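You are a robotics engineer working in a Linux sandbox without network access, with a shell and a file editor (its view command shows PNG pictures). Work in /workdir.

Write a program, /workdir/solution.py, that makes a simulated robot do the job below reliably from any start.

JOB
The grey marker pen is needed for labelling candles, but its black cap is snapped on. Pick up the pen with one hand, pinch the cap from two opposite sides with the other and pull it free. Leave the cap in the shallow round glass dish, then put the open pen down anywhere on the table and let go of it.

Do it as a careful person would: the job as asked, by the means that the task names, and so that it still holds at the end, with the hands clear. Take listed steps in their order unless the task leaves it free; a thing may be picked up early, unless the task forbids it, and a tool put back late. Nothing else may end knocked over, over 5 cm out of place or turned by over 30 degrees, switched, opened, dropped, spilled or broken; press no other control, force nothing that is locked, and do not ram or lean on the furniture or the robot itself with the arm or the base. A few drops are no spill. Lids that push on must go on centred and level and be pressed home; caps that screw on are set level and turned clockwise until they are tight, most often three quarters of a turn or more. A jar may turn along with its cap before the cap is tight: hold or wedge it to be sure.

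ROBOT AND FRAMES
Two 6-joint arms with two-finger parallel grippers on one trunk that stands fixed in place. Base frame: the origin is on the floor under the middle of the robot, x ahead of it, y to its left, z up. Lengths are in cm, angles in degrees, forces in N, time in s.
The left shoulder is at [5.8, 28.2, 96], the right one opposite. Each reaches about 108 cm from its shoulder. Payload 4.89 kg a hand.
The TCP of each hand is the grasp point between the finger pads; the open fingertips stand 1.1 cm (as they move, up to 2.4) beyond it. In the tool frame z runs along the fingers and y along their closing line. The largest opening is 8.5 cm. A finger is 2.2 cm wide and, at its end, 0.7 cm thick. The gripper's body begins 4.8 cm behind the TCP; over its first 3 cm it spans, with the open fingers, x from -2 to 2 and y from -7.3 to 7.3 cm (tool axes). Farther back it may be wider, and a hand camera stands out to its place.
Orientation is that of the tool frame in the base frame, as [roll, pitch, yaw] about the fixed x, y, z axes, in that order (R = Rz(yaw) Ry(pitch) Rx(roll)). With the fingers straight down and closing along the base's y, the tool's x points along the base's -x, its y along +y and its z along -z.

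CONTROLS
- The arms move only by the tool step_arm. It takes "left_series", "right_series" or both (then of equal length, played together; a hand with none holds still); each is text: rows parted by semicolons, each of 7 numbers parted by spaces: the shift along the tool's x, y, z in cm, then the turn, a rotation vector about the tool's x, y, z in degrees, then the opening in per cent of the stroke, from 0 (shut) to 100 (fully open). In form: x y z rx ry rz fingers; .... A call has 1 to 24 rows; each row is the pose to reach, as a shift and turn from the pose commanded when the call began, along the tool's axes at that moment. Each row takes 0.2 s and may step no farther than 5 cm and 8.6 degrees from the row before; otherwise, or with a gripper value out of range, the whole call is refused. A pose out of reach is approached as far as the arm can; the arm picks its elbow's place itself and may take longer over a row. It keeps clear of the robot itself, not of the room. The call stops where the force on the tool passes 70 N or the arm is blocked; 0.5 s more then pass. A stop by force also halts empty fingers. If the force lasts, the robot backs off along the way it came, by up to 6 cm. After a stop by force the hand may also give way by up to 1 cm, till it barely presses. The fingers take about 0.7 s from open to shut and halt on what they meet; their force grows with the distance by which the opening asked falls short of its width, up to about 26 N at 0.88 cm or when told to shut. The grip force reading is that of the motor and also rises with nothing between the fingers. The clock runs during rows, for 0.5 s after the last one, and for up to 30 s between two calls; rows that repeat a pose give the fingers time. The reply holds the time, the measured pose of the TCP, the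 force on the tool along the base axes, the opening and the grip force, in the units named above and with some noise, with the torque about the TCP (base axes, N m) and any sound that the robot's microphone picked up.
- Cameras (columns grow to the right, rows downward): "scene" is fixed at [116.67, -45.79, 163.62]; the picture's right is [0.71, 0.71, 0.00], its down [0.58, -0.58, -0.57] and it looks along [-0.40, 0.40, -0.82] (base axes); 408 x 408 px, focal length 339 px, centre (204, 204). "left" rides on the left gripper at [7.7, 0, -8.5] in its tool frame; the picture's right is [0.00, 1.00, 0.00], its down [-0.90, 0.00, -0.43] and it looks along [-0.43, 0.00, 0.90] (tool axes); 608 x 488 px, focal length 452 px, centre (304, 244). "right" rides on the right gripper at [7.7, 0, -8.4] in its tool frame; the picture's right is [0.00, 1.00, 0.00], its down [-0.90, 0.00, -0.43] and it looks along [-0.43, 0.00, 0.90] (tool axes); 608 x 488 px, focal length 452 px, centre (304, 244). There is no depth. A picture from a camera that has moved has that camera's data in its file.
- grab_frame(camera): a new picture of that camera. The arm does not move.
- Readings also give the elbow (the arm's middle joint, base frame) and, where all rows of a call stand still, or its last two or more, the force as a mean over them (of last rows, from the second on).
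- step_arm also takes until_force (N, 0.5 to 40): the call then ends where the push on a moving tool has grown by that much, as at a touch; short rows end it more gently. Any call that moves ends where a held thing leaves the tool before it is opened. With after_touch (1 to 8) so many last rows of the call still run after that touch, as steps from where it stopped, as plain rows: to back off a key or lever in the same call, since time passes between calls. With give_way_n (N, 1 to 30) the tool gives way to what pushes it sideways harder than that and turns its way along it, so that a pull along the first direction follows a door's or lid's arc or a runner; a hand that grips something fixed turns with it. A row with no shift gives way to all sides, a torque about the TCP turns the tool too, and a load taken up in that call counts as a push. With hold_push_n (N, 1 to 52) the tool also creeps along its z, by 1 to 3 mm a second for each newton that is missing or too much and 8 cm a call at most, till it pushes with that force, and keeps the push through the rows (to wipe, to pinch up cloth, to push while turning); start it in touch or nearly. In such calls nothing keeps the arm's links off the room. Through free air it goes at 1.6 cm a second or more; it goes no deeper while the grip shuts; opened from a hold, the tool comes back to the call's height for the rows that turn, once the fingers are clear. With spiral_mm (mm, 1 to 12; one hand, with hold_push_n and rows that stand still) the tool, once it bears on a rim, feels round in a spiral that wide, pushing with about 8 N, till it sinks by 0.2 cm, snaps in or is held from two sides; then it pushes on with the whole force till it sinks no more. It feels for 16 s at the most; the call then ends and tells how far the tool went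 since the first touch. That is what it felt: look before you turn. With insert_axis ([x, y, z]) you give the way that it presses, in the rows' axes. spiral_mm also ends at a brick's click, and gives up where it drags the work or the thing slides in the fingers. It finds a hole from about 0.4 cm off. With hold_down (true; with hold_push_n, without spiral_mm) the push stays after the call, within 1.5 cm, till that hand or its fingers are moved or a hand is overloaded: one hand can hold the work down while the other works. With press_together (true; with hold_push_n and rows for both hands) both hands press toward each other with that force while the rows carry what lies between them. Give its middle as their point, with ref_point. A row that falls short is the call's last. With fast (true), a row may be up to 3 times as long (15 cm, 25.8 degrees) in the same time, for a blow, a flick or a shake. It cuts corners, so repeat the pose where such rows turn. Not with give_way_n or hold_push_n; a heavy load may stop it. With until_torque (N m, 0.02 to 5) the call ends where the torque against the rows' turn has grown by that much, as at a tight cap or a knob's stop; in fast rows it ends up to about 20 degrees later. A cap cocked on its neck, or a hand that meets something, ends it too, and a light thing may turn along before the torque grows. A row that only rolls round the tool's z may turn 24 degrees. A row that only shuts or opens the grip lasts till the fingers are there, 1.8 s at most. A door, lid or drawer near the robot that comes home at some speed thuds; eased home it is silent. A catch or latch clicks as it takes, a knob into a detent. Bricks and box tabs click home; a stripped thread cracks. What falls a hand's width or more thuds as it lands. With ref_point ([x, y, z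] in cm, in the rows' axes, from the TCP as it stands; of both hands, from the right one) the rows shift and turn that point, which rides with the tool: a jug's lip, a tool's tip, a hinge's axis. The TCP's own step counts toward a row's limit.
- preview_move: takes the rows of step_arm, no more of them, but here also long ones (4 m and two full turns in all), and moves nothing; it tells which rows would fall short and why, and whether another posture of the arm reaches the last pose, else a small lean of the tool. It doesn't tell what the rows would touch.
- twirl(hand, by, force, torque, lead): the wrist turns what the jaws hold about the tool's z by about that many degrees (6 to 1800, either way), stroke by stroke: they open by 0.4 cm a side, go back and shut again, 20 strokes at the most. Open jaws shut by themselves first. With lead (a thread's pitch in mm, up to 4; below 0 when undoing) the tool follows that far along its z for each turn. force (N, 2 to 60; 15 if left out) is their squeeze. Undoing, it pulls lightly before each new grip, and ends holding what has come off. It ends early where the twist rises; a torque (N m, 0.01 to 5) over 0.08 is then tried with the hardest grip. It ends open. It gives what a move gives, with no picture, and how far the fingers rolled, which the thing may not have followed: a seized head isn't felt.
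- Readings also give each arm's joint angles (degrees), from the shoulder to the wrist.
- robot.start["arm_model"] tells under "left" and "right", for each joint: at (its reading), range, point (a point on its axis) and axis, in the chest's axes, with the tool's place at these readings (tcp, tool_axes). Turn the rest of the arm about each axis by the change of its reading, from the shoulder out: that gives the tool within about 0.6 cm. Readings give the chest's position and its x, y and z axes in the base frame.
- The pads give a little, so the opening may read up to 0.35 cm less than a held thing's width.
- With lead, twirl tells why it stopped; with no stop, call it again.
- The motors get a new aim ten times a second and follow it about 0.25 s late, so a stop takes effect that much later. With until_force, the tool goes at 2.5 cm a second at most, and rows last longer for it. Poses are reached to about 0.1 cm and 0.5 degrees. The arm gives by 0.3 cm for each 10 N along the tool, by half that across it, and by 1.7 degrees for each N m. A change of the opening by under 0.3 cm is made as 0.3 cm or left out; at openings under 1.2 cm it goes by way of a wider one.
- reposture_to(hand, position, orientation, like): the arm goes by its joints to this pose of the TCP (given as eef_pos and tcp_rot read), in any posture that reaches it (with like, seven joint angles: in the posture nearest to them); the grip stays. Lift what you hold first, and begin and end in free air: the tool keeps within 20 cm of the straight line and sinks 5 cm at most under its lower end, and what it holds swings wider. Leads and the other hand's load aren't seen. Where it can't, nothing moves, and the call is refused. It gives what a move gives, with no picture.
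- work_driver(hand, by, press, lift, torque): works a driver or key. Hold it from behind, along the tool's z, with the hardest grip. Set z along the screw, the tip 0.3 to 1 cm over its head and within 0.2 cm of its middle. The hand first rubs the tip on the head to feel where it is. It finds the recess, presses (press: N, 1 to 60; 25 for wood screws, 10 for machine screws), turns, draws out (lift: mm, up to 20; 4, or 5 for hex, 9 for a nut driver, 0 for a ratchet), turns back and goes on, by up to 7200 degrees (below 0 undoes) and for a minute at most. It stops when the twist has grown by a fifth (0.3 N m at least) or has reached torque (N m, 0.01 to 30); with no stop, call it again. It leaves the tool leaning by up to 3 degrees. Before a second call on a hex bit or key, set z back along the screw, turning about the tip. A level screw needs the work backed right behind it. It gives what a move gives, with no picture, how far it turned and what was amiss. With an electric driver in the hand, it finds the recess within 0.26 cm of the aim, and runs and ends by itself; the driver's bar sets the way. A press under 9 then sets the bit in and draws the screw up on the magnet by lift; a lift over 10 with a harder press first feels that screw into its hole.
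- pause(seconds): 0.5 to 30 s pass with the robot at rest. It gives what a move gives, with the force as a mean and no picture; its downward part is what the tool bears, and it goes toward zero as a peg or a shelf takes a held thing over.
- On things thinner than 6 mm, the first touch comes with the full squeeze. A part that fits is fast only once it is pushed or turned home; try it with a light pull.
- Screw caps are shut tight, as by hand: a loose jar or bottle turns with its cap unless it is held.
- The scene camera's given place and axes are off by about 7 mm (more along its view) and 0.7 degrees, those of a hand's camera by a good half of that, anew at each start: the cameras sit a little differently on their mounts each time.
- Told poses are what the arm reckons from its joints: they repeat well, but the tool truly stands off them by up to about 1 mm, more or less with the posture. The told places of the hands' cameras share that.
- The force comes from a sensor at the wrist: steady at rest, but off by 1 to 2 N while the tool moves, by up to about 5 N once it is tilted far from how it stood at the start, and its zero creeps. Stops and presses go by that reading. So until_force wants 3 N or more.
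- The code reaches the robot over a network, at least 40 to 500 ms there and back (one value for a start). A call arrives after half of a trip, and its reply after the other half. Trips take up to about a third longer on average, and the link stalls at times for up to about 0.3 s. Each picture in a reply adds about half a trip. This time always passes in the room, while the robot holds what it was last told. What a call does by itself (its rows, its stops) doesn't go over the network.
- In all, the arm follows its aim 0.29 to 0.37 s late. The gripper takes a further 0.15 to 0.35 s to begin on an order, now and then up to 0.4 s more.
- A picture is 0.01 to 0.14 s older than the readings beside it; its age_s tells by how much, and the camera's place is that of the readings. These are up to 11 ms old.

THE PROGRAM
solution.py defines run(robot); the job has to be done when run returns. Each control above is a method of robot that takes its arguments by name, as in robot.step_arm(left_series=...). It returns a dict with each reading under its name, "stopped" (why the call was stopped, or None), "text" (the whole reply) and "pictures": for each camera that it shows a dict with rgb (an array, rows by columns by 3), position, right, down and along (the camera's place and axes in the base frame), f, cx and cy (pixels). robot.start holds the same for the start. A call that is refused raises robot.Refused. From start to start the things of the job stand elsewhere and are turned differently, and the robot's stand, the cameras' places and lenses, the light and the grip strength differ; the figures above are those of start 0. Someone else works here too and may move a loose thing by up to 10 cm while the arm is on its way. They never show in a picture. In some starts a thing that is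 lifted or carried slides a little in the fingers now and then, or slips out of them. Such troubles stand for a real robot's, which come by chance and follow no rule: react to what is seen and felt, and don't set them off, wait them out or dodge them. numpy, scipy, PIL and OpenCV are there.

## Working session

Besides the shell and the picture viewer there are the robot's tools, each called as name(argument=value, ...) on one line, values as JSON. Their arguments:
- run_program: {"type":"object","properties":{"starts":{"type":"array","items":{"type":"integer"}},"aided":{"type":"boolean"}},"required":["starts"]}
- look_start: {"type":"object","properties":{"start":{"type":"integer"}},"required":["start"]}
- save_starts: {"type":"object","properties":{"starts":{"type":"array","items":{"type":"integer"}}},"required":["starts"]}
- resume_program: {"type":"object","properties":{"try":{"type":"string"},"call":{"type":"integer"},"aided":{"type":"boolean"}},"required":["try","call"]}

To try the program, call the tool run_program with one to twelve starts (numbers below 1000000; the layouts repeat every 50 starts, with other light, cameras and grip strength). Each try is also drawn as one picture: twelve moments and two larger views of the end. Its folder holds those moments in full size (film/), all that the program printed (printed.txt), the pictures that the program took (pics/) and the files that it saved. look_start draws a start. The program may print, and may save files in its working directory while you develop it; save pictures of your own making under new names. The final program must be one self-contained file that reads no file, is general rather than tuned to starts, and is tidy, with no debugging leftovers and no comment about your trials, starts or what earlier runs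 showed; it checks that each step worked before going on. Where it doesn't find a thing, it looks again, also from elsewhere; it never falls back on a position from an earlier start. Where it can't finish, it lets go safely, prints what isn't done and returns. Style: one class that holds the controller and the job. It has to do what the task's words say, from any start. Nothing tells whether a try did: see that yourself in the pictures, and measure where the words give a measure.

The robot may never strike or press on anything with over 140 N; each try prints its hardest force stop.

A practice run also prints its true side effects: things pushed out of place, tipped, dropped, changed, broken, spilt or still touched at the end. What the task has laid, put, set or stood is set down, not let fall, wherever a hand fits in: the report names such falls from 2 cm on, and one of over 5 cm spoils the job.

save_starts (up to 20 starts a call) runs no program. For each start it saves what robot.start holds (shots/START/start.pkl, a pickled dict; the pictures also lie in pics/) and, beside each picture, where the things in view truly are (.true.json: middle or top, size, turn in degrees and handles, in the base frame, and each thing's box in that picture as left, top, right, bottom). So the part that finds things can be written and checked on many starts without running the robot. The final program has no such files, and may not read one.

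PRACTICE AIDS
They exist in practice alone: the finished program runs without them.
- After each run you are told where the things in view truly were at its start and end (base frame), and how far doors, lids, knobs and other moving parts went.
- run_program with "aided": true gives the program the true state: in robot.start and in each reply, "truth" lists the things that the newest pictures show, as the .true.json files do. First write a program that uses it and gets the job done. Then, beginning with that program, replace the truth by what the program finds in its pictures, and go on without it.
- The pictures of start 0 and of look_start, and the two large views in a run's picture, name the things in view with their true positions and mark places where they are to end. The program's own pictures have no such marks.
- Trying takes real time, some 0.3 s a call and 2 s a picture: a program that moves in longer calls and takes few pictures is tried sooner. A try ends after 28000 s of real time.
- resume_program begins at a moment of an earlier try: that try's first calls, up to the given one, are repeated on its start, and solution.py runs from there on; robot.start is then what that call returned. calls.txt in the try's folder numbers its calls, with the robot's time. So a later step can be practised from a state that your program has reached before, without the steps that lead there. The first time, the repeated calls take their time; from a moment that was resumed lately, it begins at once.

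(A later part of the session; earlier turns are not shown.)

```bash
cd /workdir; ls runs | tail -20; wc -l dev/p1.py dev/p2.py dev/p3.py dev/dbg.py; cat dev/p1.py
```

```text
027_start6
028_start6
029_start6
030_start1
031_start1
032_start6
033_start2
033_start21
033_start4
033_start6
033_start7
033_start9
034_start122
034_start135
034_start247
034_start3
034_start319
034_start4
034_start6
034_start8
  222 dev/p1.py
  359 dev/p2.py
  787 dev/p3.py
  107 dev/dbg.py
 1475 total
"""Uncap the marker pen, leave its cap in the glass dish and lay the open pen on the table.

Lengths are in cm, angles in degrees, places in the base frame.
"""
import contextlib
import itertools
from collections import Counter, namedtuple
from types import SimpleNamespace

import cv2
import numpy as np
from scipy import ndimage
from scipy.optimize import least_squares
from scipy.spatial import cKDTree
from scipy.spatial.transform import Rotation

UP = np.array([0.0, 0.0, 1.0])
OTHER = {"left": "right", "right": "left"}

# The pen and its parts, as stretches of its axis. That runs from the middle of the seated cap to the
# rear end. HUNG is the open pen with its cap hanging loosely on the nib.
CAP, BARREL, PEN, HUNG = (-1.85, 1.85), (-0.45, 12.05), (-1.85, 12.05), (-2.1, 12.05)
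NAMES = {CAP: "the cap", BARREL: "the open pen", PEN: "the pen", HUNG: "the pen"}
PEN_RADIUS = 0.55
NECK = 0.9          # where the nib comes out of the neck
# The dish: the radii of its flat bottom and its rim, and their heights over the table.
DISH_RADII, DISH_HEIGHTS = (2.9, 4.22), (0.3, 1.25)
HEIGHTS = np.arange(0.5, 14, 0.6)   # how high over the table a part of the pen may lie

# The arm's links, the joints that move, and the hand camera's place and axes in the tool frame.
UPPER_ARM, FOREARM, WRIST_OFFSET, WRIST, TOOL = 42.5, 39.2, 13.4, 10.0, 24.2
JOINTS = [0, 1, 3, 4, 5, 6]
STROKE = 8.5
CAMERA_AT = np.array([7.68, 0.0, -8.46])
CAMERA_AXES = Rotation.from_euler("zy", [90, -25.49], degrees=True).as_matrix()

# Postures with the hand high over the table: at rest, and two arcs along which the base joint
# sweeps the camera by the given step while the arm alternates between two postures.
REST = np.array([-20.0, 10, 80, 92, 90, 0])
ARCS = ((5.0, (25, 51, 77, 90, 0), (32, 39, 72, 90, 0)), (-3.7, (28, 60, 119, 90, 168), (35, 50, 116, 90, 168)))

# The mapped part of the room, and the size of the map's cells.
MAP_LOW, MAP_HIGH, CELL = np.array([55.0, -75, 70]), np.array([140.0, 65, 112]), 0.5

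# A grip: its spot on the pen's axis, the way along the axis that the hand leans toward and has its
# camera on, that lean from the upright, and how far the fingertips pass the axis.
Grip = namedtuple("Grip", "spot inward lean depth")
TIP_GRIP = Grip(-0.45, 1, 0, 0.9)
FRONT_GRIP = Grip(3.4, 1, 30, 0.7)
MIDDLE_GRIP = Grip(6.6, 1, 0, 0.7)
REAR_GRIP = Grip(10.6, -1, 0, 0.9)
CAP_GRIP = Grip(-0.25, 1, 50, 0.2)      # slanted, so that the hand reaches far forward with the cap
END_GRIP = Grip(10.4, -1, 95, 0)        # from behind, so that the pen lengthens the fingers

BLOCKED = 100.0     # a plan that costs this much would touch something or is out of reach
OPEN = 3.2          # the opening with which a hand goes round a held pen
SNUG = 2.4          # the same for a lying one
STANDOFF = 6.0      # how far from its goal a hand starts to close in
NEAR, FAR = 11, 32  # how far the fingertips stay from a thing for a close look and for a wide one
PULL = 4.5          # how far the cap is pulled
SAFE_SLOPE = 21.0   # the pen may point down this steeply and keep a loose cap


# ---------------------------------------------------------------------------------------------
# Geometry

def dot(a, b):
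    return (a * b).sum(-1)


def length(v):
    return np.linalg.norm(v, axis=-1)


def unit(v):
    return v / length(v)[..., None]


def apply(axes, v):
    return (axes @ v[..., None])[..., 0]


def heading(yaw, dip):
    """The direction with this compass angle that points `dip` below the horizon."""
    yaw, dip = np.broadcast_arrays(np.radians(yaw), np.radians(dip))
    return np.stack([np.cos(yaw) * np.cos(dip), np.sin(yaw) * np.cos(dip), -np.sin(dip)], -1)


def yaw_dip(direction):
    x, y, z = np.moveaxis(direction, -1, 0)
    return np.degrees(np.arctan2(y, x)), np.degrees(np.arctan2(-z, np.hypot(x, y)))


def turned(order, *angles):
    """Rotation matrices from turns about the named axes, each taken in the frame left by the last."""
    angles = np.stack(np.broadcast_arrays(*angles), -1)
    flat = Rotation.from_euler(order, angles.reshape(-1, len(order)), degrees=True).as_matrix()
    return flat.reshape(angles.shape[:-1] + (3, 3))


def lattice(low, high, step):
    return np.stack(np.meshgrid(*[np.arange(a, b, step) for a, b in zip(low, high)], indexing="ij"), -1)


def climb(score, start, spread, rounds=12, count=300):
    """Maximise a vectorised score by the cross-entropy method; gives the best point and its score."""
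    rng = np.random.default_rng(0)
    best = mean = np.array(start, float)
    scatter = np.diag(np.square(spread))
    for _ in range(rounds):
        trials = rng.multivariate_normal(mean, scatter, count)
        trials[0] = best
        scores = score(trials)
        elite = trials[np.argsort(-scores)[:count // 10]]
        offsets = elite - mean
        best, mean = elite[0], elite.mean(0)
        scatter = 0.85 * offsets.T @ offsets / len(elite) + 0.15 * scatter
    return best, scores.max()


# ---------------------------------------------------------------------------------------------
# Kinematics and the robot's shape

def forward(arm, q):
    """The TCP, the tool's axes, and the elbow and the three wrist joints at joint angles q."""
    bearing = heading(arm.side * q[..., 0], 0)
    across = np.cross(UP, bearing)
    q = np.radians(q)[..., None]

    def link(angle):
        return bearing * np.sin(angle) + UP * np.cos(angle)

    bend = q[..., 1, :] + q[..., 2, :]
    neck = link(bend - q[..., 3, :] + np.pi / 2)
    elbow = arm.base + UPPER_ARM * link(q[..., 1, :])
    wrist1 = elbow + FOREARM * link(bend)
    wrist2 = wrist1 + arm.side * WRIST_OFFSET * across
    wrist3 = wrist2 + WRIST * neck
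    z = np.sin(q[..., 4, :]) * np.cross(across, neck) + arm.side * np.cos(q[..., 4, :]) * across
    x = -np.cos(q[..., 5, :]) * neck - arm.side * np.sin(q[..., 5, :]) * np.cross(z, neck)
    return wrist3 + TOOL * z, np.stack([x, np.cross(z, x), z], -1), (elbow, wrist1, wrist2, wrist3)


def inverse(arm, tcp, axes):
    """The joint angles (elbow up) for a pose, and how much farther the arm could stretch."""
    x, z = axes[..., 0], axes[..., 2]
    wrist3 = tcp - TOOL * z - arm.base
    swing = np.arcsin(np.clip(arm.side * WRIST_OFFSET / length(wrist3[..., :2]), -1, 1))
    yaw = np.arctan2(wrist3[..., 1], wrist3[..., 0]) - swing
    bearing = heading(np.degrees(yaw), 0)
    across = np.cross(UP, bearing)
    neck = unit(np.cross(z, across))
    out, up = dot(wrist3 - WRIST * neck, bearing), (wrist3 - WRIST * neck)[..., 2]
    span = np.hypot(out, up)
    elbow = np.arccos(np.clip((span ** 2 - UPPER_ARM ** 2 - FOREARM ** 2) / (2 * UPPER_ARM * FOREARM), -1, 1))
    shoulder = np.arctan2(out, up) - np.arctan2(FOREARM * np.sin(elbow), UPPER_ARM + FOREARM * np.cos(elbow))
    pitch = shoulder + elbow + np.pi / 2 - np.arctan2(dot(neck, bearing), neck[..., 2])
    sway = np.arccos(np.clip(arm.side * dot(z, across), -1, 1))
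    roll = np.arctan2(-arm.side * dot(x, np.cross(z, neck)), -dot(x, neck))
    q = np.degrees(np.stack([arm.side * yaw, shoulder, elbow, pitch, sway, roll], -1))
    return q, UPPER_ARM + FOREARM - span


def fingertip(width):
    """How far the fingertips stand beyond the TCP at this opening."""
    return np.sqrt(5.7 ** 2 - (width / 2 - 0.55) ** 2) - 3.26


def tool_shape(width, load):
    """Balls that cover a hand and its load: x, y, z in the tool frame, radius, and the room wished."""
    y, z = width / 2, fingertip(width)
    finger = [(x, y + 0.35, z - back, 0.4, 0.5) for x in (-0.7, 0.7) for back in (0.4, 1.4, 2.4)]
    finger += [(0, y + 0.95, z - 3.0, 1.1, 0.7), (0, y + 1.6, z - 4.8, 1.6, 1.0),
               (0, y / 2 + 1.0, z / 2 - 6.1, 2.1, 1.0), (0, 0.7 * y + 3.7, 1.3 * z - 7.8, 1.5, 1.0),
               (0, 0.15 * y + 5.5, 1.8 * z - 10.6, 1.5, 1.2)]
    body = [(0, 0, -back, 4.2, 1.5) for back in (10, 13.5, 17, 20.5, 23.5, 26.2)]
    body += [(-3.2, 0, -9.7, 2.9, 1.5), (4.8, 0, -11, 2.4, 1.5), (8.3, 1, -9.7, 2.5, 1.5), (8.3, -1, -9.7, 2.5, 1.5)]
    if load:
        first, last = load.span[0] + 0.4, load.span[1] - 0.4
        steps = np.linspace(first, last, 2 + int((last - first) / 1.3))
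        body += [(*(load.at + t * load.axis), PEN_RADIUS, 0.8) for t in steps]
    return np.concatenate([finger, np.multiply(finger, [1, -1, 1, 1, 1]), body])


def robot_shape(arm, q, width, load):
    """Balls that cover an arm, its hand and its load: centres, radii and the room wished."""
    tcp, axes, (elbow, wrist1, wrist2, wrist3) = forward(arm, q)
    balls = tool_shape(width, load)
    fore, across = unit(wrist1 - elbow), unit(wrist2 - wrist1)
    links = [(wrist1 - back * fore, 4.1) for back in (13, 17, 21, 25, 29)]
    links += [(wrist1 - back * fore - 0.5 * across, 6.1) for back in (-2.3, 2.1, 6.5)]
    links += [(wrist1 + out * across, 4.2) for out in (6, 9.5)]
    links += [(wrist2 + t * (wrist3 - wrist2), 4.2) for t in (-0.1, 0.3, 0.65)]
    centres, radii = zip(*links)
    centres = np.concatenate([tcp[..., None, :] + balls[:, :3] @ np.swapaxes(axes, -1, -2), np.stack(centres, -2)], -2)
    return centres, np.r_[balls[:, 3], radii], np.r_[balls[:, 4], [1.5] * len(links)]


def grip_pose(pen, grip, tilt):
    """The pose for a grip on the pen, the hand tilted about the pen's axis from straight above."""
    axis = heading(pen[..., 3], pen[..., 4])
    axes = turned("ZY", *yaw_dip(axis * np.asarray(grip.inward)[..., None])) @ turned("XY", 180 + tilt, grip.lean)
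    back = np.asarray(fingertip(2 * PEN_RADIUS) - grip.depth)
    return pen[..., :3] + axis * np.asarray(grip.spot)[..., None] - back[..., None] * axes[..., 2], axes


def carry_pose(load, pen, roll):
    """The pose of the hand that brings its load to this pose; at roll 0 the hand is above it."""
    side = np.array([0.0, 1, 0]) * np.sign(load.axis[0] + load.axis[2])
    side = unit(side - load.axis * dot(side, load.axis))
    axes = turned("ZYX", pen[..., 3], pen[..., 4], 180 + roll) @ np.array([load.axis, side, np.cross(load.axis, side)])
    return pen[..., :3] - apply(axes, load.at), axes


def as_load(pen, span, grip, tcp, axes):
    """That part of the pen as the load of a hand at this pose."""
    return SimpleNamespace(at=(pen[:3] - tcp) @ axes, axis=heading(*pen[3:]) @ axes, span=span, grip=grip)


def stretch(pen, span):
    """Points along a part of the pen at this pose (the cap's middle, yaw and dip)."""
    return pen[..., None, :3] + heading(pen[..., 3:4], pen[..., 4:5]) * np.linspace(*span, 15)[:, None]
```

```bash
cd /workdir; cat dev/p2.py
```

```text
# ---------------------------------------------------------------------------------------------
# Pictures

def make_view(hand, picture, mount, shapes):
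    """A picture with its camera's pose; its mask leaves out what the given balls hide."""
    rgb = np.asarray(picture["rgb"], np.uint8)
    axes = Rotation.from_matrix(np.column_stack([picture["right"], picture["down"], picture["along"]]))
    view = SimpleNamespace(hand=hand, told=(np.array(picture["position"]), axes.as_matrix()), f=picture["f"],
                           centre=np.array([picture["cx"], picture["cy"]]) - 0.5,
                           grey=cv2.cvtColor(rgb, cv2.COLOR_RGB2GRAY), mask=np.ones(rgb.shape[:2], np.uint8))
    remount(view, mount)
    for centres, radii, _ in shapes:
        depths = (centres - view.at) @ view.axes[:, 2]
        for pixel, radius, depth in zip(project(view, centres), radii, depths):
            if depth > radius + 2:
                cv2.circle(view.mask, tuple(int(p) for p in pixel), int(view.f * (radius + 0.15) / depth), 0, -1)
    log = np.log(cv2.GaussianBlur(rgb.astype(np.float32), (0, 0), 0.7) + 20)
    view.light = log.mean(-1)
    view.level = np.percentile(view.light[::4, ::4], 75)
    view.tint = 2.5 * log - 2 * view.light[..., None]
    blue = log[..., 2] - (log[..., 0] + log[..., 1]) / 2
    view.blue = np.clip((blue - np.median(blue[view.light >= view.level]) - 0.1) / 0.15, 0, 1)
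    return view


def remount(view, mount):
    """Correct the told pose of the camera by the shift and turn of its mount."""
    at, axes = view.told
    view.at = at + axes @ mount[:3]
    view.axes = axes @ Rotation.from_rotvec(mount[3:], degrees=True).as_matrix()


def project(view, points):
    local = (points - view.at) @ view.axes
    return local[..., :2] / np.maximum(local[..., 2:], 1e-3) * view.f + view.centre


def rays(view, pixels):
    flat = (pixels - view.centre) / view.f
    return np.concatenate([flat, np.ones_like(flat[..., :1])], -1) @ view.axes.T


def at_height(view, pixels, z):
    ray = rays(view, pixels)
    return view.at + ray * ((z - view.at[2]) / np.minimum(ray[..., 2], -1e-3))[..., None]


def plane_to_picture(view, z):
    lens = np.array([[view.f, 0, view.centre[0]], [0, view.f, view.centre[1]], [0, 0, 1]])
    return lens @ view.axes.T @ np.array([[1, 0, -view.at[0]], [0, 1, -view.at[1]], [0, 0, z - view.at[2]]])


def warp(image, homography, shape):
    return cv2.warpPerspective(image, homography, shape[::-1], flags=cv2.INTER_LINEAR | cv2.WARP_INVERSE_MAP)


def from_above(view, image, cells, z):
    """The image as it falls on a level lattice of cells at height z."""
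    (x, y), step = cells[0, 0], cells[1, 0, 0] - cells[0, 0, 0]
    return warp(image, plane_to_picture(view, z) @ [[0, step, x], [step, 0, y], [0, 0, 1]], cells.shape[:2])


def sample(image, pixels):
    """The image's values at any array of pixel places; zero outside it."""
    flat = pixels.reshape(-1, 2).astype(np.float32)
    table = np.pad(flat, ((0, -len(flat) % 1024), (0, 0))).reshape(-1, 1024, 2)
    values = cv2.remap(image, table, None, cv2.INTER_LINEAR).reshape((-1,) + image.shape[2:])
    return values[:len(flat)].reshape(pixels.shape[:-1] + image.shape[2:])


def gradient(image):
    return np.stack([cv2.Sobel(image, cv2.CV_32F, 1, 0), cv2.Sobel(image, cv2.CV_32F, 0, 1)], -1) / 8


def showing(views, point, count):
    """Some of the views that show the point: near ones, from directions as different as may be."""
    def worth(view):
        sight = unit(point - view.at)
        return min((length(sight - unit(point - other.at)) for other in chosen), default=1) / length(point - view.at)

    views, chosen = [view for view in views if sample(view.mask, project(view, point))], []
    for _ in range(min(count, len(views))):
        chosen.append(max(views, key=worth))
    return chosen


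def mount_shift(views, turn):
    """The camera's shift on its mount, from where the edges of the open fingers show."""
    edges = np.median([gradient(np.log(view.grey + np.float32(12))) for view in views], 0).astype(np.float32)
    camera = SimpleNamespace(told=(CAMERA_AT, CAMERA_AXES), f=views[0].f, centre=views[0].centre)
    remount(camera, np.r_[0, 0, 0, turn])
    outline = np.array([[(-1.1, 4.26, 0.4), (-1.1, 4.26, -1.6), (0, -1, 0)],
                        [(0.5, 4.26, 1.1), (-0.5, 4.26, 1.1), (0, -1, 0)],
                        [(0.93, 4.35, 0.93), (0.93, 4.9, 0.93), (1, 0, 1)]])
    first, last, outward = np.concatenate([outline, outline * [1, -1, 1]]).transpose(1, 0, 2)
    points = np.linspace(first, last, 12, axis=1)
    normal = unit(project(camera, last) - project(camera, first))[:, ::-1] * [1, -1]
    normal *= np.sign(dot(normal, project(camera, first + 0.1 * outward) - project(camera, first)))[:, None]
    shift = np.zeros(3)
    for reach, step, blur in ((1.2, 0.08, 2.5), (0.12, 0.015, 1.0)):
        trials = shift + lattice([-reach] * 3, [reach + step / 2] * 3, step).reshape(-1, 3)
        pixels = project(camera, points - (trials @ CAMERA_AXES.T)[:, None, None])
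        rise = dot(sample(cv2.GaussianBlur(edges, (0, 0), blur), pixels), normal[:, None])
        shift = trials[np.sqrt(np.maximum(rise, 0)).mean((1, 2)).argmax()]
    return shift


def calibrate(views):
    """How both cameras sit on their mounts: turns from matched features, shifts from the fingers."""
    def miss(one, two, first, second):
        baseline, ray = two.at - one.at, rays(two, second)
        plane, other_plane = np.cross(baseline, rays(one, first)), np.cross(baseline, ray)
        scale = np.hypot(length(plane @ two.axes[:, :2]), length(other_plane @ one.axes[:, :2]))
        return dot(plane, ray) * one.f / scale

    def misses(turns):
        mounts["left"][3:], mounts["right"][3:] = turns[:3], turns[3:]
        for view in views:
            remount(view, mounts[view.hand])
        return np.concatenate([miss(*pair) for pair in pairs] + [turns])

    sift, features, pairs = cv2.SIFT_create(900, contrastThreshold=0.02), [], []
    for view in views:
        spots, looks = sift.detectAndCompute(view.grey, view.mask)
        if len(spots) >= 8:
            features.append((view, np.array([spot.pt for spot in spots]) - 0.25, looks))
    for (one, spots, looks), (two, other_spots, other_looks) in itertools.combinations(features, 2):
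        if 4 < length(one.at - two.at) < 40:
            nearest = cv2.BFMatcher().knnMatch(looks, other_looks, 2)
            matches = [a for a, b in nearest if a.distance < 0.7 * b.distance]
            first, second = spots[[m.queryIdx for m in matches]], other_spots[[m.trainIdx for m in matches]]
            near = np.abs(miss(one, two, first, second)) < 15
            if near.sum() >= 8:
                pairs.append((one, two, first[near], second[near]))
    mounts, turns = {hand: np.zeros(6) for hand in OTHER}, np.zeros(6)
    for scale in (1.5, 0.5, 0.4):
        for hand, mount in mounts.items():
            mount[:3] = mount_shift([view for view in views if view.hand == hand], mount[3:])
        turns = least_squares(misses, turns, loss="cauchy", f_scale=scale, max_nfev=12).x
        misses(turns)
    return mounts


def edge_points(view, views, scale=0.67, window=(7, 7)):
    """Where the view's edges lie in the room, by sweeping a level plane through its neighbours."""
    def texture(of):
        grey = cv2.GaussianBlur(of.grey.astype(np.float32), (0, 0), 0.6)
        grey = np.log(cv2.resize(grey, None, fx=scale, fy=scale, interpolation=cv2.INTER_AREA) + 25)
        mask = cv2.resize(of.mask, grey.shape[::-1], interpolation=cv2.INTER_NEAREST)
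        detail = grey - cv2.GaussianBlur(grey, (0, 0), 2.5)
        return grey, mask, mask * detail / np.sqrt(cv2.blur(detail ** 2, window) + 0.008 ** 2)

    grey, mask, own = texture(view)
    strength = length(gradient(grey))
    edge = (strength > np.maximum(0.016, 0.7 * cv2.dilate(strength, None))) & (cv2.erode(mask, np.ones((9, 9))) > 0)
    index = np.flatnonzero(edge)
    pixels = (np.argwhere(edge)[:, ::-1] + 0.5) / scale - 0.5
    neighbours = sorted(views, key=lambda other: length(other.at - view.at))[1:5]
    shrink = np.array([[scale, 0, scale / 2 - 0.5], [0, scale, scale / 2 - 0.5], [0, 0, 1]])
    heights = view.at[2] - 1 / np.linspace(1 / (view.at[2] - 40), 1 / max(view.at[2] - 106, 16), 90)
    match = np.empty((len(heights), len(neighbours), len(index)), np.float32)
    for n, other in enumerate(neighbours):
        pattern = texture(other)[2]
        for k, z in enumerate(heights):
            link = shrink @ plane_to_picture(other, z) @ np.linalg.inv(shrink @ plane_to_picture(view, z))
            seen = warp(pattern, link, own.shape)
            power = cv2.blur(seen * seen, window).ravel()[index] + 0.1
            match[k, n] = cv2.blur(seen * own, window).ravel()[index] / np.sqrt(power)
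    match = np.sort(match, 1)[:, -2:].mean(1) / np.sqrt(cv2.blur(own * own, window).ravel()[index] + 0.1)
    levels, level = np.arange(len(heights)), match[1:-1].argmax(0) + 1
    below, best, above = (match[level + k, np.arange(len(index))] for k in (-1, 0, 1))
    rival = np.where(np.abs(levels[:, None] - level) > 4, match, 0).max(0)
    sure = (best > 0.65) & (best > rival + 0.08) & (best > np.maximum(below, above))
    level = level + 0.5 * (below - above) / np.minimum(below - 2 * best + above, -1e-6)
    return at_height(view, pixels[sure], np.interp(level[sure], levels, heights))


def point_cloud(views):
    """The edge points on which at least three views agree."""
    clouds = [edge_points(view, views) for view in views]
    points = np.concatenate(clouds)
    votes = sum(cKDTree(cloud).query(points, distance_upper_bound=0.45)[0] < 1 for cloud in clouds)
    return points[(votes >= 3) & (points > MAP_LOW).all(1) & (points < MAP_HIGH).all(1)]


def peaks(scores, apart, count):
    """The indices of the highest scores that lie some cells apart."""
    tops = np.argwhere((scores == ndimage.maximum_filter(scores, 2 * apart + 1)) & (scores > 0))
    return sorted(map(tuple, tops), key=lambda index: -scores[index])[:count]


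def table_height(points):
    """The lowest height at which many of the points lie."""
    counts, heights = np.histogram(points[:, 2], np.arange(MAP_LOW[2], MAP_HIGH[2], 0.2))
    counts = ndimage.gaussian_filter1d(counts, 1.5)
    return heights[min(index for index, in peaks(counts - counts.max() / 2, 2, 9))]


def rim_scores(views, centres):
    """How clearly the views show the dish's rim, a thin dark ring, around each of these centres."""
    spokes, found, seen = heading(np.arange(0, 360, 6), 0), 0, 25
    for view in views:
        rings = [project(view, centres[:, None] + spokes * (DISH_RADII[1] + d)) for d in (-0.3, 0, 0.3)]
        inner, middle, outer = (sample(view.light, ring) for ring in rings)
        clear = sample(view.mask, rings[0]) * sample(view.mask, rings[2])
        found += (np.tanh(np.maximum(np.minimum(inner, outer) - middle, 0) / 0.07) * clear).sum(1)
        seen += clear.sum(1)
    return found / seen


def find_rim(views, low, high, z, doubt):
    """The centre of the dish's rim, within a rectangle and at height z give or take `doubt`, and its score."""
    step = 0.15
    cells = lattice(low, high, step)

    def moved(image, offset):
        return cv2.warpAffine(image, np.c_[np.eye(2), offset[1::-1] / step], image.shape[::-1])

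    maps = [(from_above(view, view.light, cells, z),
             from_above(view, cv2.erode(view.mask, np.ones((9, 9)), borderValue=0), cells, z)) for view in views]
    maps = [(light, mask) for light, mask in maps if mask.any()]
    votes = np.zeros(cells.shape[:2], np.float32)
    for spoke in heading(np.arange(0, 180, 9), 0):
        line, seen = np.zeros_like(votes), 0.5
        for light, mask in maps:
            dip = np.minimum(moved(light, 0.3 * spoke), moved(light, -0.3 * spoke)) - light
            line += np.tanh(np.maximum(dip, 0) / 0.07) * mask
            seen += mask
        line = np.minimum(cv2.dilate(line / seen, np.ones((2, 2))), 0.55)
        votes += moved(line, DISH_RADII[1] * spoke) + moved(line, -DISH_RADII[1] * spoke)
    fits = [(None, 0.0)]
    for index in peaks(votes, 12, 4):
        near = showing(views, np.r_[cells[index], z], 8) or views[:8]
        fits.append(climb(lambda c: rim_scores(near, c), np.r_[cells[index], z], (0.15, 0.15, doubt), 6, 150))
    return max(fits, key=lambda fit: fit[1])


def pen_scores(views, middles, axes, span, blur):
    """How well the views show this part of the pen at each place of the cap's middle and each axis.

    The cap and the nib are dark; the barrel is light, has an outline and bears blue letters.
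    """
    middles, axes = middles[:, None], axes[:, None]

    def along(first, last, count):
        return middles + axes * np.linspace(first, last, count)[:, None]

    found, seen = 0, 1.0
    for view in views:
        def read(image, points):
            pixels = project(view, points)
            return sample(image, pixels), sample(view.mask, pixels)

        def rise(image, points, offset):
            (outer, outer_clear), (inner, inner_clear) = read(image, points + offset), read(image, points - offset)
            return outer - inner, outer_clear * inner_clear

        def dark_border(points, offset):
            step, clear = rise(view.light, points, offset)
            return np.tanh(step / 0.6), clear

        def outline(points, offset):
            step, clear = rise(view.tint, points, offset)
            runs = step.reshape(len(step), -1, 3, 3).mean(2)
            return np.repeat(np.tanh(length(runs) / 0.15), 3, 1), clear

        def end(t, outward, radius, bend):
            """Three points on the curved line where a part ends."""
            bulge = bend * radius * np.abs(slant) * lengthen * np.array([[0.87], [1], [0.87]])
            return along(t, t, 1) + side * radius * np.array([[-0.5], [0], [0.5]]) + axes * bulge, \
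                outward * axes * gap * lengthen

        sight = unit(along(np.mean(span), 0, 1) - view.at)
        side, slant = unit(np.cross(axes, sight)), dot(axes, sight)[..., None]
        gap = np.maximum(blur, 1.3 * length(along(np.mean(span), 0, 1) - view.at)[..., None] / view.f)
        lengthen = 1 / np.sqrt(1.01 - slant ** 2)
        cues = []
        if span == BARREL:
            cues += [dark_border(along(-0.1, 0.7, 3) + s * side * 0.15, s * side * (gap + 0.1)) for s in (1, -1)]
            neck = along(NECK, NECK, 1) + axes * slant * lengthen * np.where(slant > 0, 0.17, 0.42)
            cues.append(dark_border(neck, axes * gap * lengthen))
        else:
            tip, mouth = span[0], span[0] + CAP[1] - CAP[0]
            cues += [dark_border(along(tip + 0.65, mouth - 0.15, 6) + s * side * PEN_RADIUS, s * side * gap)
                     for s in (1, -1)]
            cues.append(dark_border(*end(tip, -1, 0.42, -1)))
            cues.append(dark_border(*end(mouth, 1, PEN_RADIUS, 1 if span == CAP else np.sign(slant))))
            tone, clear = read(view.light, along(tip + 0.65, mouth - 0.35, 6))
            cues.append((np.clip((view.level - 0.6 - tone) / 0.4, -1, 1), clear))
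        if span != CAP:
            for first, last in ((2.2, 6.6), (7.0, 11.2)):
                cues += [outline(along(first, last, 9) + s * side * 0.52, s * side * gap * 0.8) for s in (1, -1)]
            cues.append(outline(*end(BARREL[1], 1, 0.38, 1)))
            tone, clear = read(view.light, along(2.2, 11.2, 12))
            cues.append((np.clip((tone - view.level + 0.9) / 0.4, -1, 1), clear))
            letters = along(3.1, 6.1, 8)
            blue = np.array([read(view.blue, letters + side * d)[0] for d in (-0.35, 0, 0.35, -0.65 - gap, 0.65 + gap)])
            cues.append((1.5 * (blue[:3].max(0) - blue[3:].max(0)), read(view.light, letters)[1]))
        found += sum((value * clear).mean(1) for value, clear in cues)
        seen += sum(0.7 * clear.mean(1) + 0.3 for _, clear in cues)
    return found / seen


def fit_pen(views, pen, span, spread, normal):
    """The pose near this one that fits the views best, and its score; it leans to the plane of `normal`."""
    def score(ends):
        middles, axes = ends[:, :3], unit(ends[:, 3:] - ends[:, :3])
        return pen_scores(views, middles, axes, span, blur) - 0.08 * np.tanh(np.abs(axes @ normal) / 0.15)

    ends = np.r_[pen[:3], pen[:3] + span[1] * heading(*pen[3:])]
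    for blur, share in ((0.35, 1.0), (0.17, 0.45), (0.09, 0.2)):
        ends, _ = climb(score, ends, np.full(6, share * spread), 8)
    axis = unit(ends[3:] - ends[:3])
    return np.r_[ends[:3], yaw_dip(axis)], pen_scores(views, ends[None, :3], axis[None], span, 0.17)[0]


def best_shift(view, pen, span, across, reach, step):
    """The shift of a part, within reach along its axis and across it, that one view shows best."""
    axis = heading(*pen[3:])
    shifts = lattice(np.negative(reach), reach, step).reshape(-1, 2) @ [axis, across]
    scores = sum(pen_scores([view], pen[:3] + shifts, axis + 0 * shifts, span, blur * step) for blur in (2, 5))
    return shifts[scores.argmax()]


def dark_bars(views, cells, heights, size):
    """For each height, each of twelve yaws and each cell, how much a dark bar of this size stands out there."""
    patch, kernels = lattice((-3, -3), (3.1, 3.1), 0.25), []
    for yaw in range(0, 180, 15):
        beyond = np.abs(patch @ heading([yaw, yaw + 90], 0)[:, :2].T) - np.divide(size, 2)
        inside, around = (beyond < 0).all(-1), (beyond < (1.3, 1)).all(-1) & (beyond > (0.6, 0.45)).any(-1)
        kernels.append(inside / inside.sum() - around / around.sum())
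    darks = [np.clip((view.level - 0.45 - view.light) / 0.5, 0, 1).astype(np.float32) * view.mask for view in views]
    scores = []
    for z in heights:
        count = np.sum([from_above(view, view.mask, cells, z) for view in views], 0)
        dark = sum(from_above(view, dark, cells, z) for view, dark in zip(views, darks)) / np.maximum(count, 2)
        scores.append([cv2.filter2D(dark.astype(np.float32), -1, kernel) for kernel in kernels])
    return np.array(scores)


def find_part(views, low, high, heights, span, bonus):
    """The pose and score of a part of the pen that lies within a rectangle and these heights.

    Dark bars the size of the cap, or of the nib, tell where to try; `bonus` favours likely places.
    """
    size, middle, least = ((1.1, 0.3), 0.35, 0.08) if span == BARREL else ((3.2, 0.8), 0, 0.3)
    cells, yaws, guesses = lattice(low, high, 0.25), np.arange(0, 360, 3), []
    bars = dark_bars(views, cells, heights, size)
    for index in peaks(bars.max((0, 1)) - least, 4, 100):
        spot = np.r_[cells[index], heights[bars[(..., *index)].max(1).argmax()]]
        near, pens = showing(views, spot, 8), np.c_[spot - middle * heading(yaws, 0), yaws, 0 * yaws]
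        if len(near) >= 2:
            scores = pen_scores(near, pens[:, :3], heading(yaws, 0), span, 0.3) + bonus(pens, span)
            guesses.append((scores.max(), near, pens[scores.argmax()]))
    guesses.sort(key=lambda guess: -guess[0])
    fits = [fit_pen(near, pen, span, 0.4, UP) for _, near, pen in guesses[:5]]
    return max(((pen, score + bonus(pen, span)) for pen, score in fits), key=lambda fit: fit[1], default=(None, 0.0))
```

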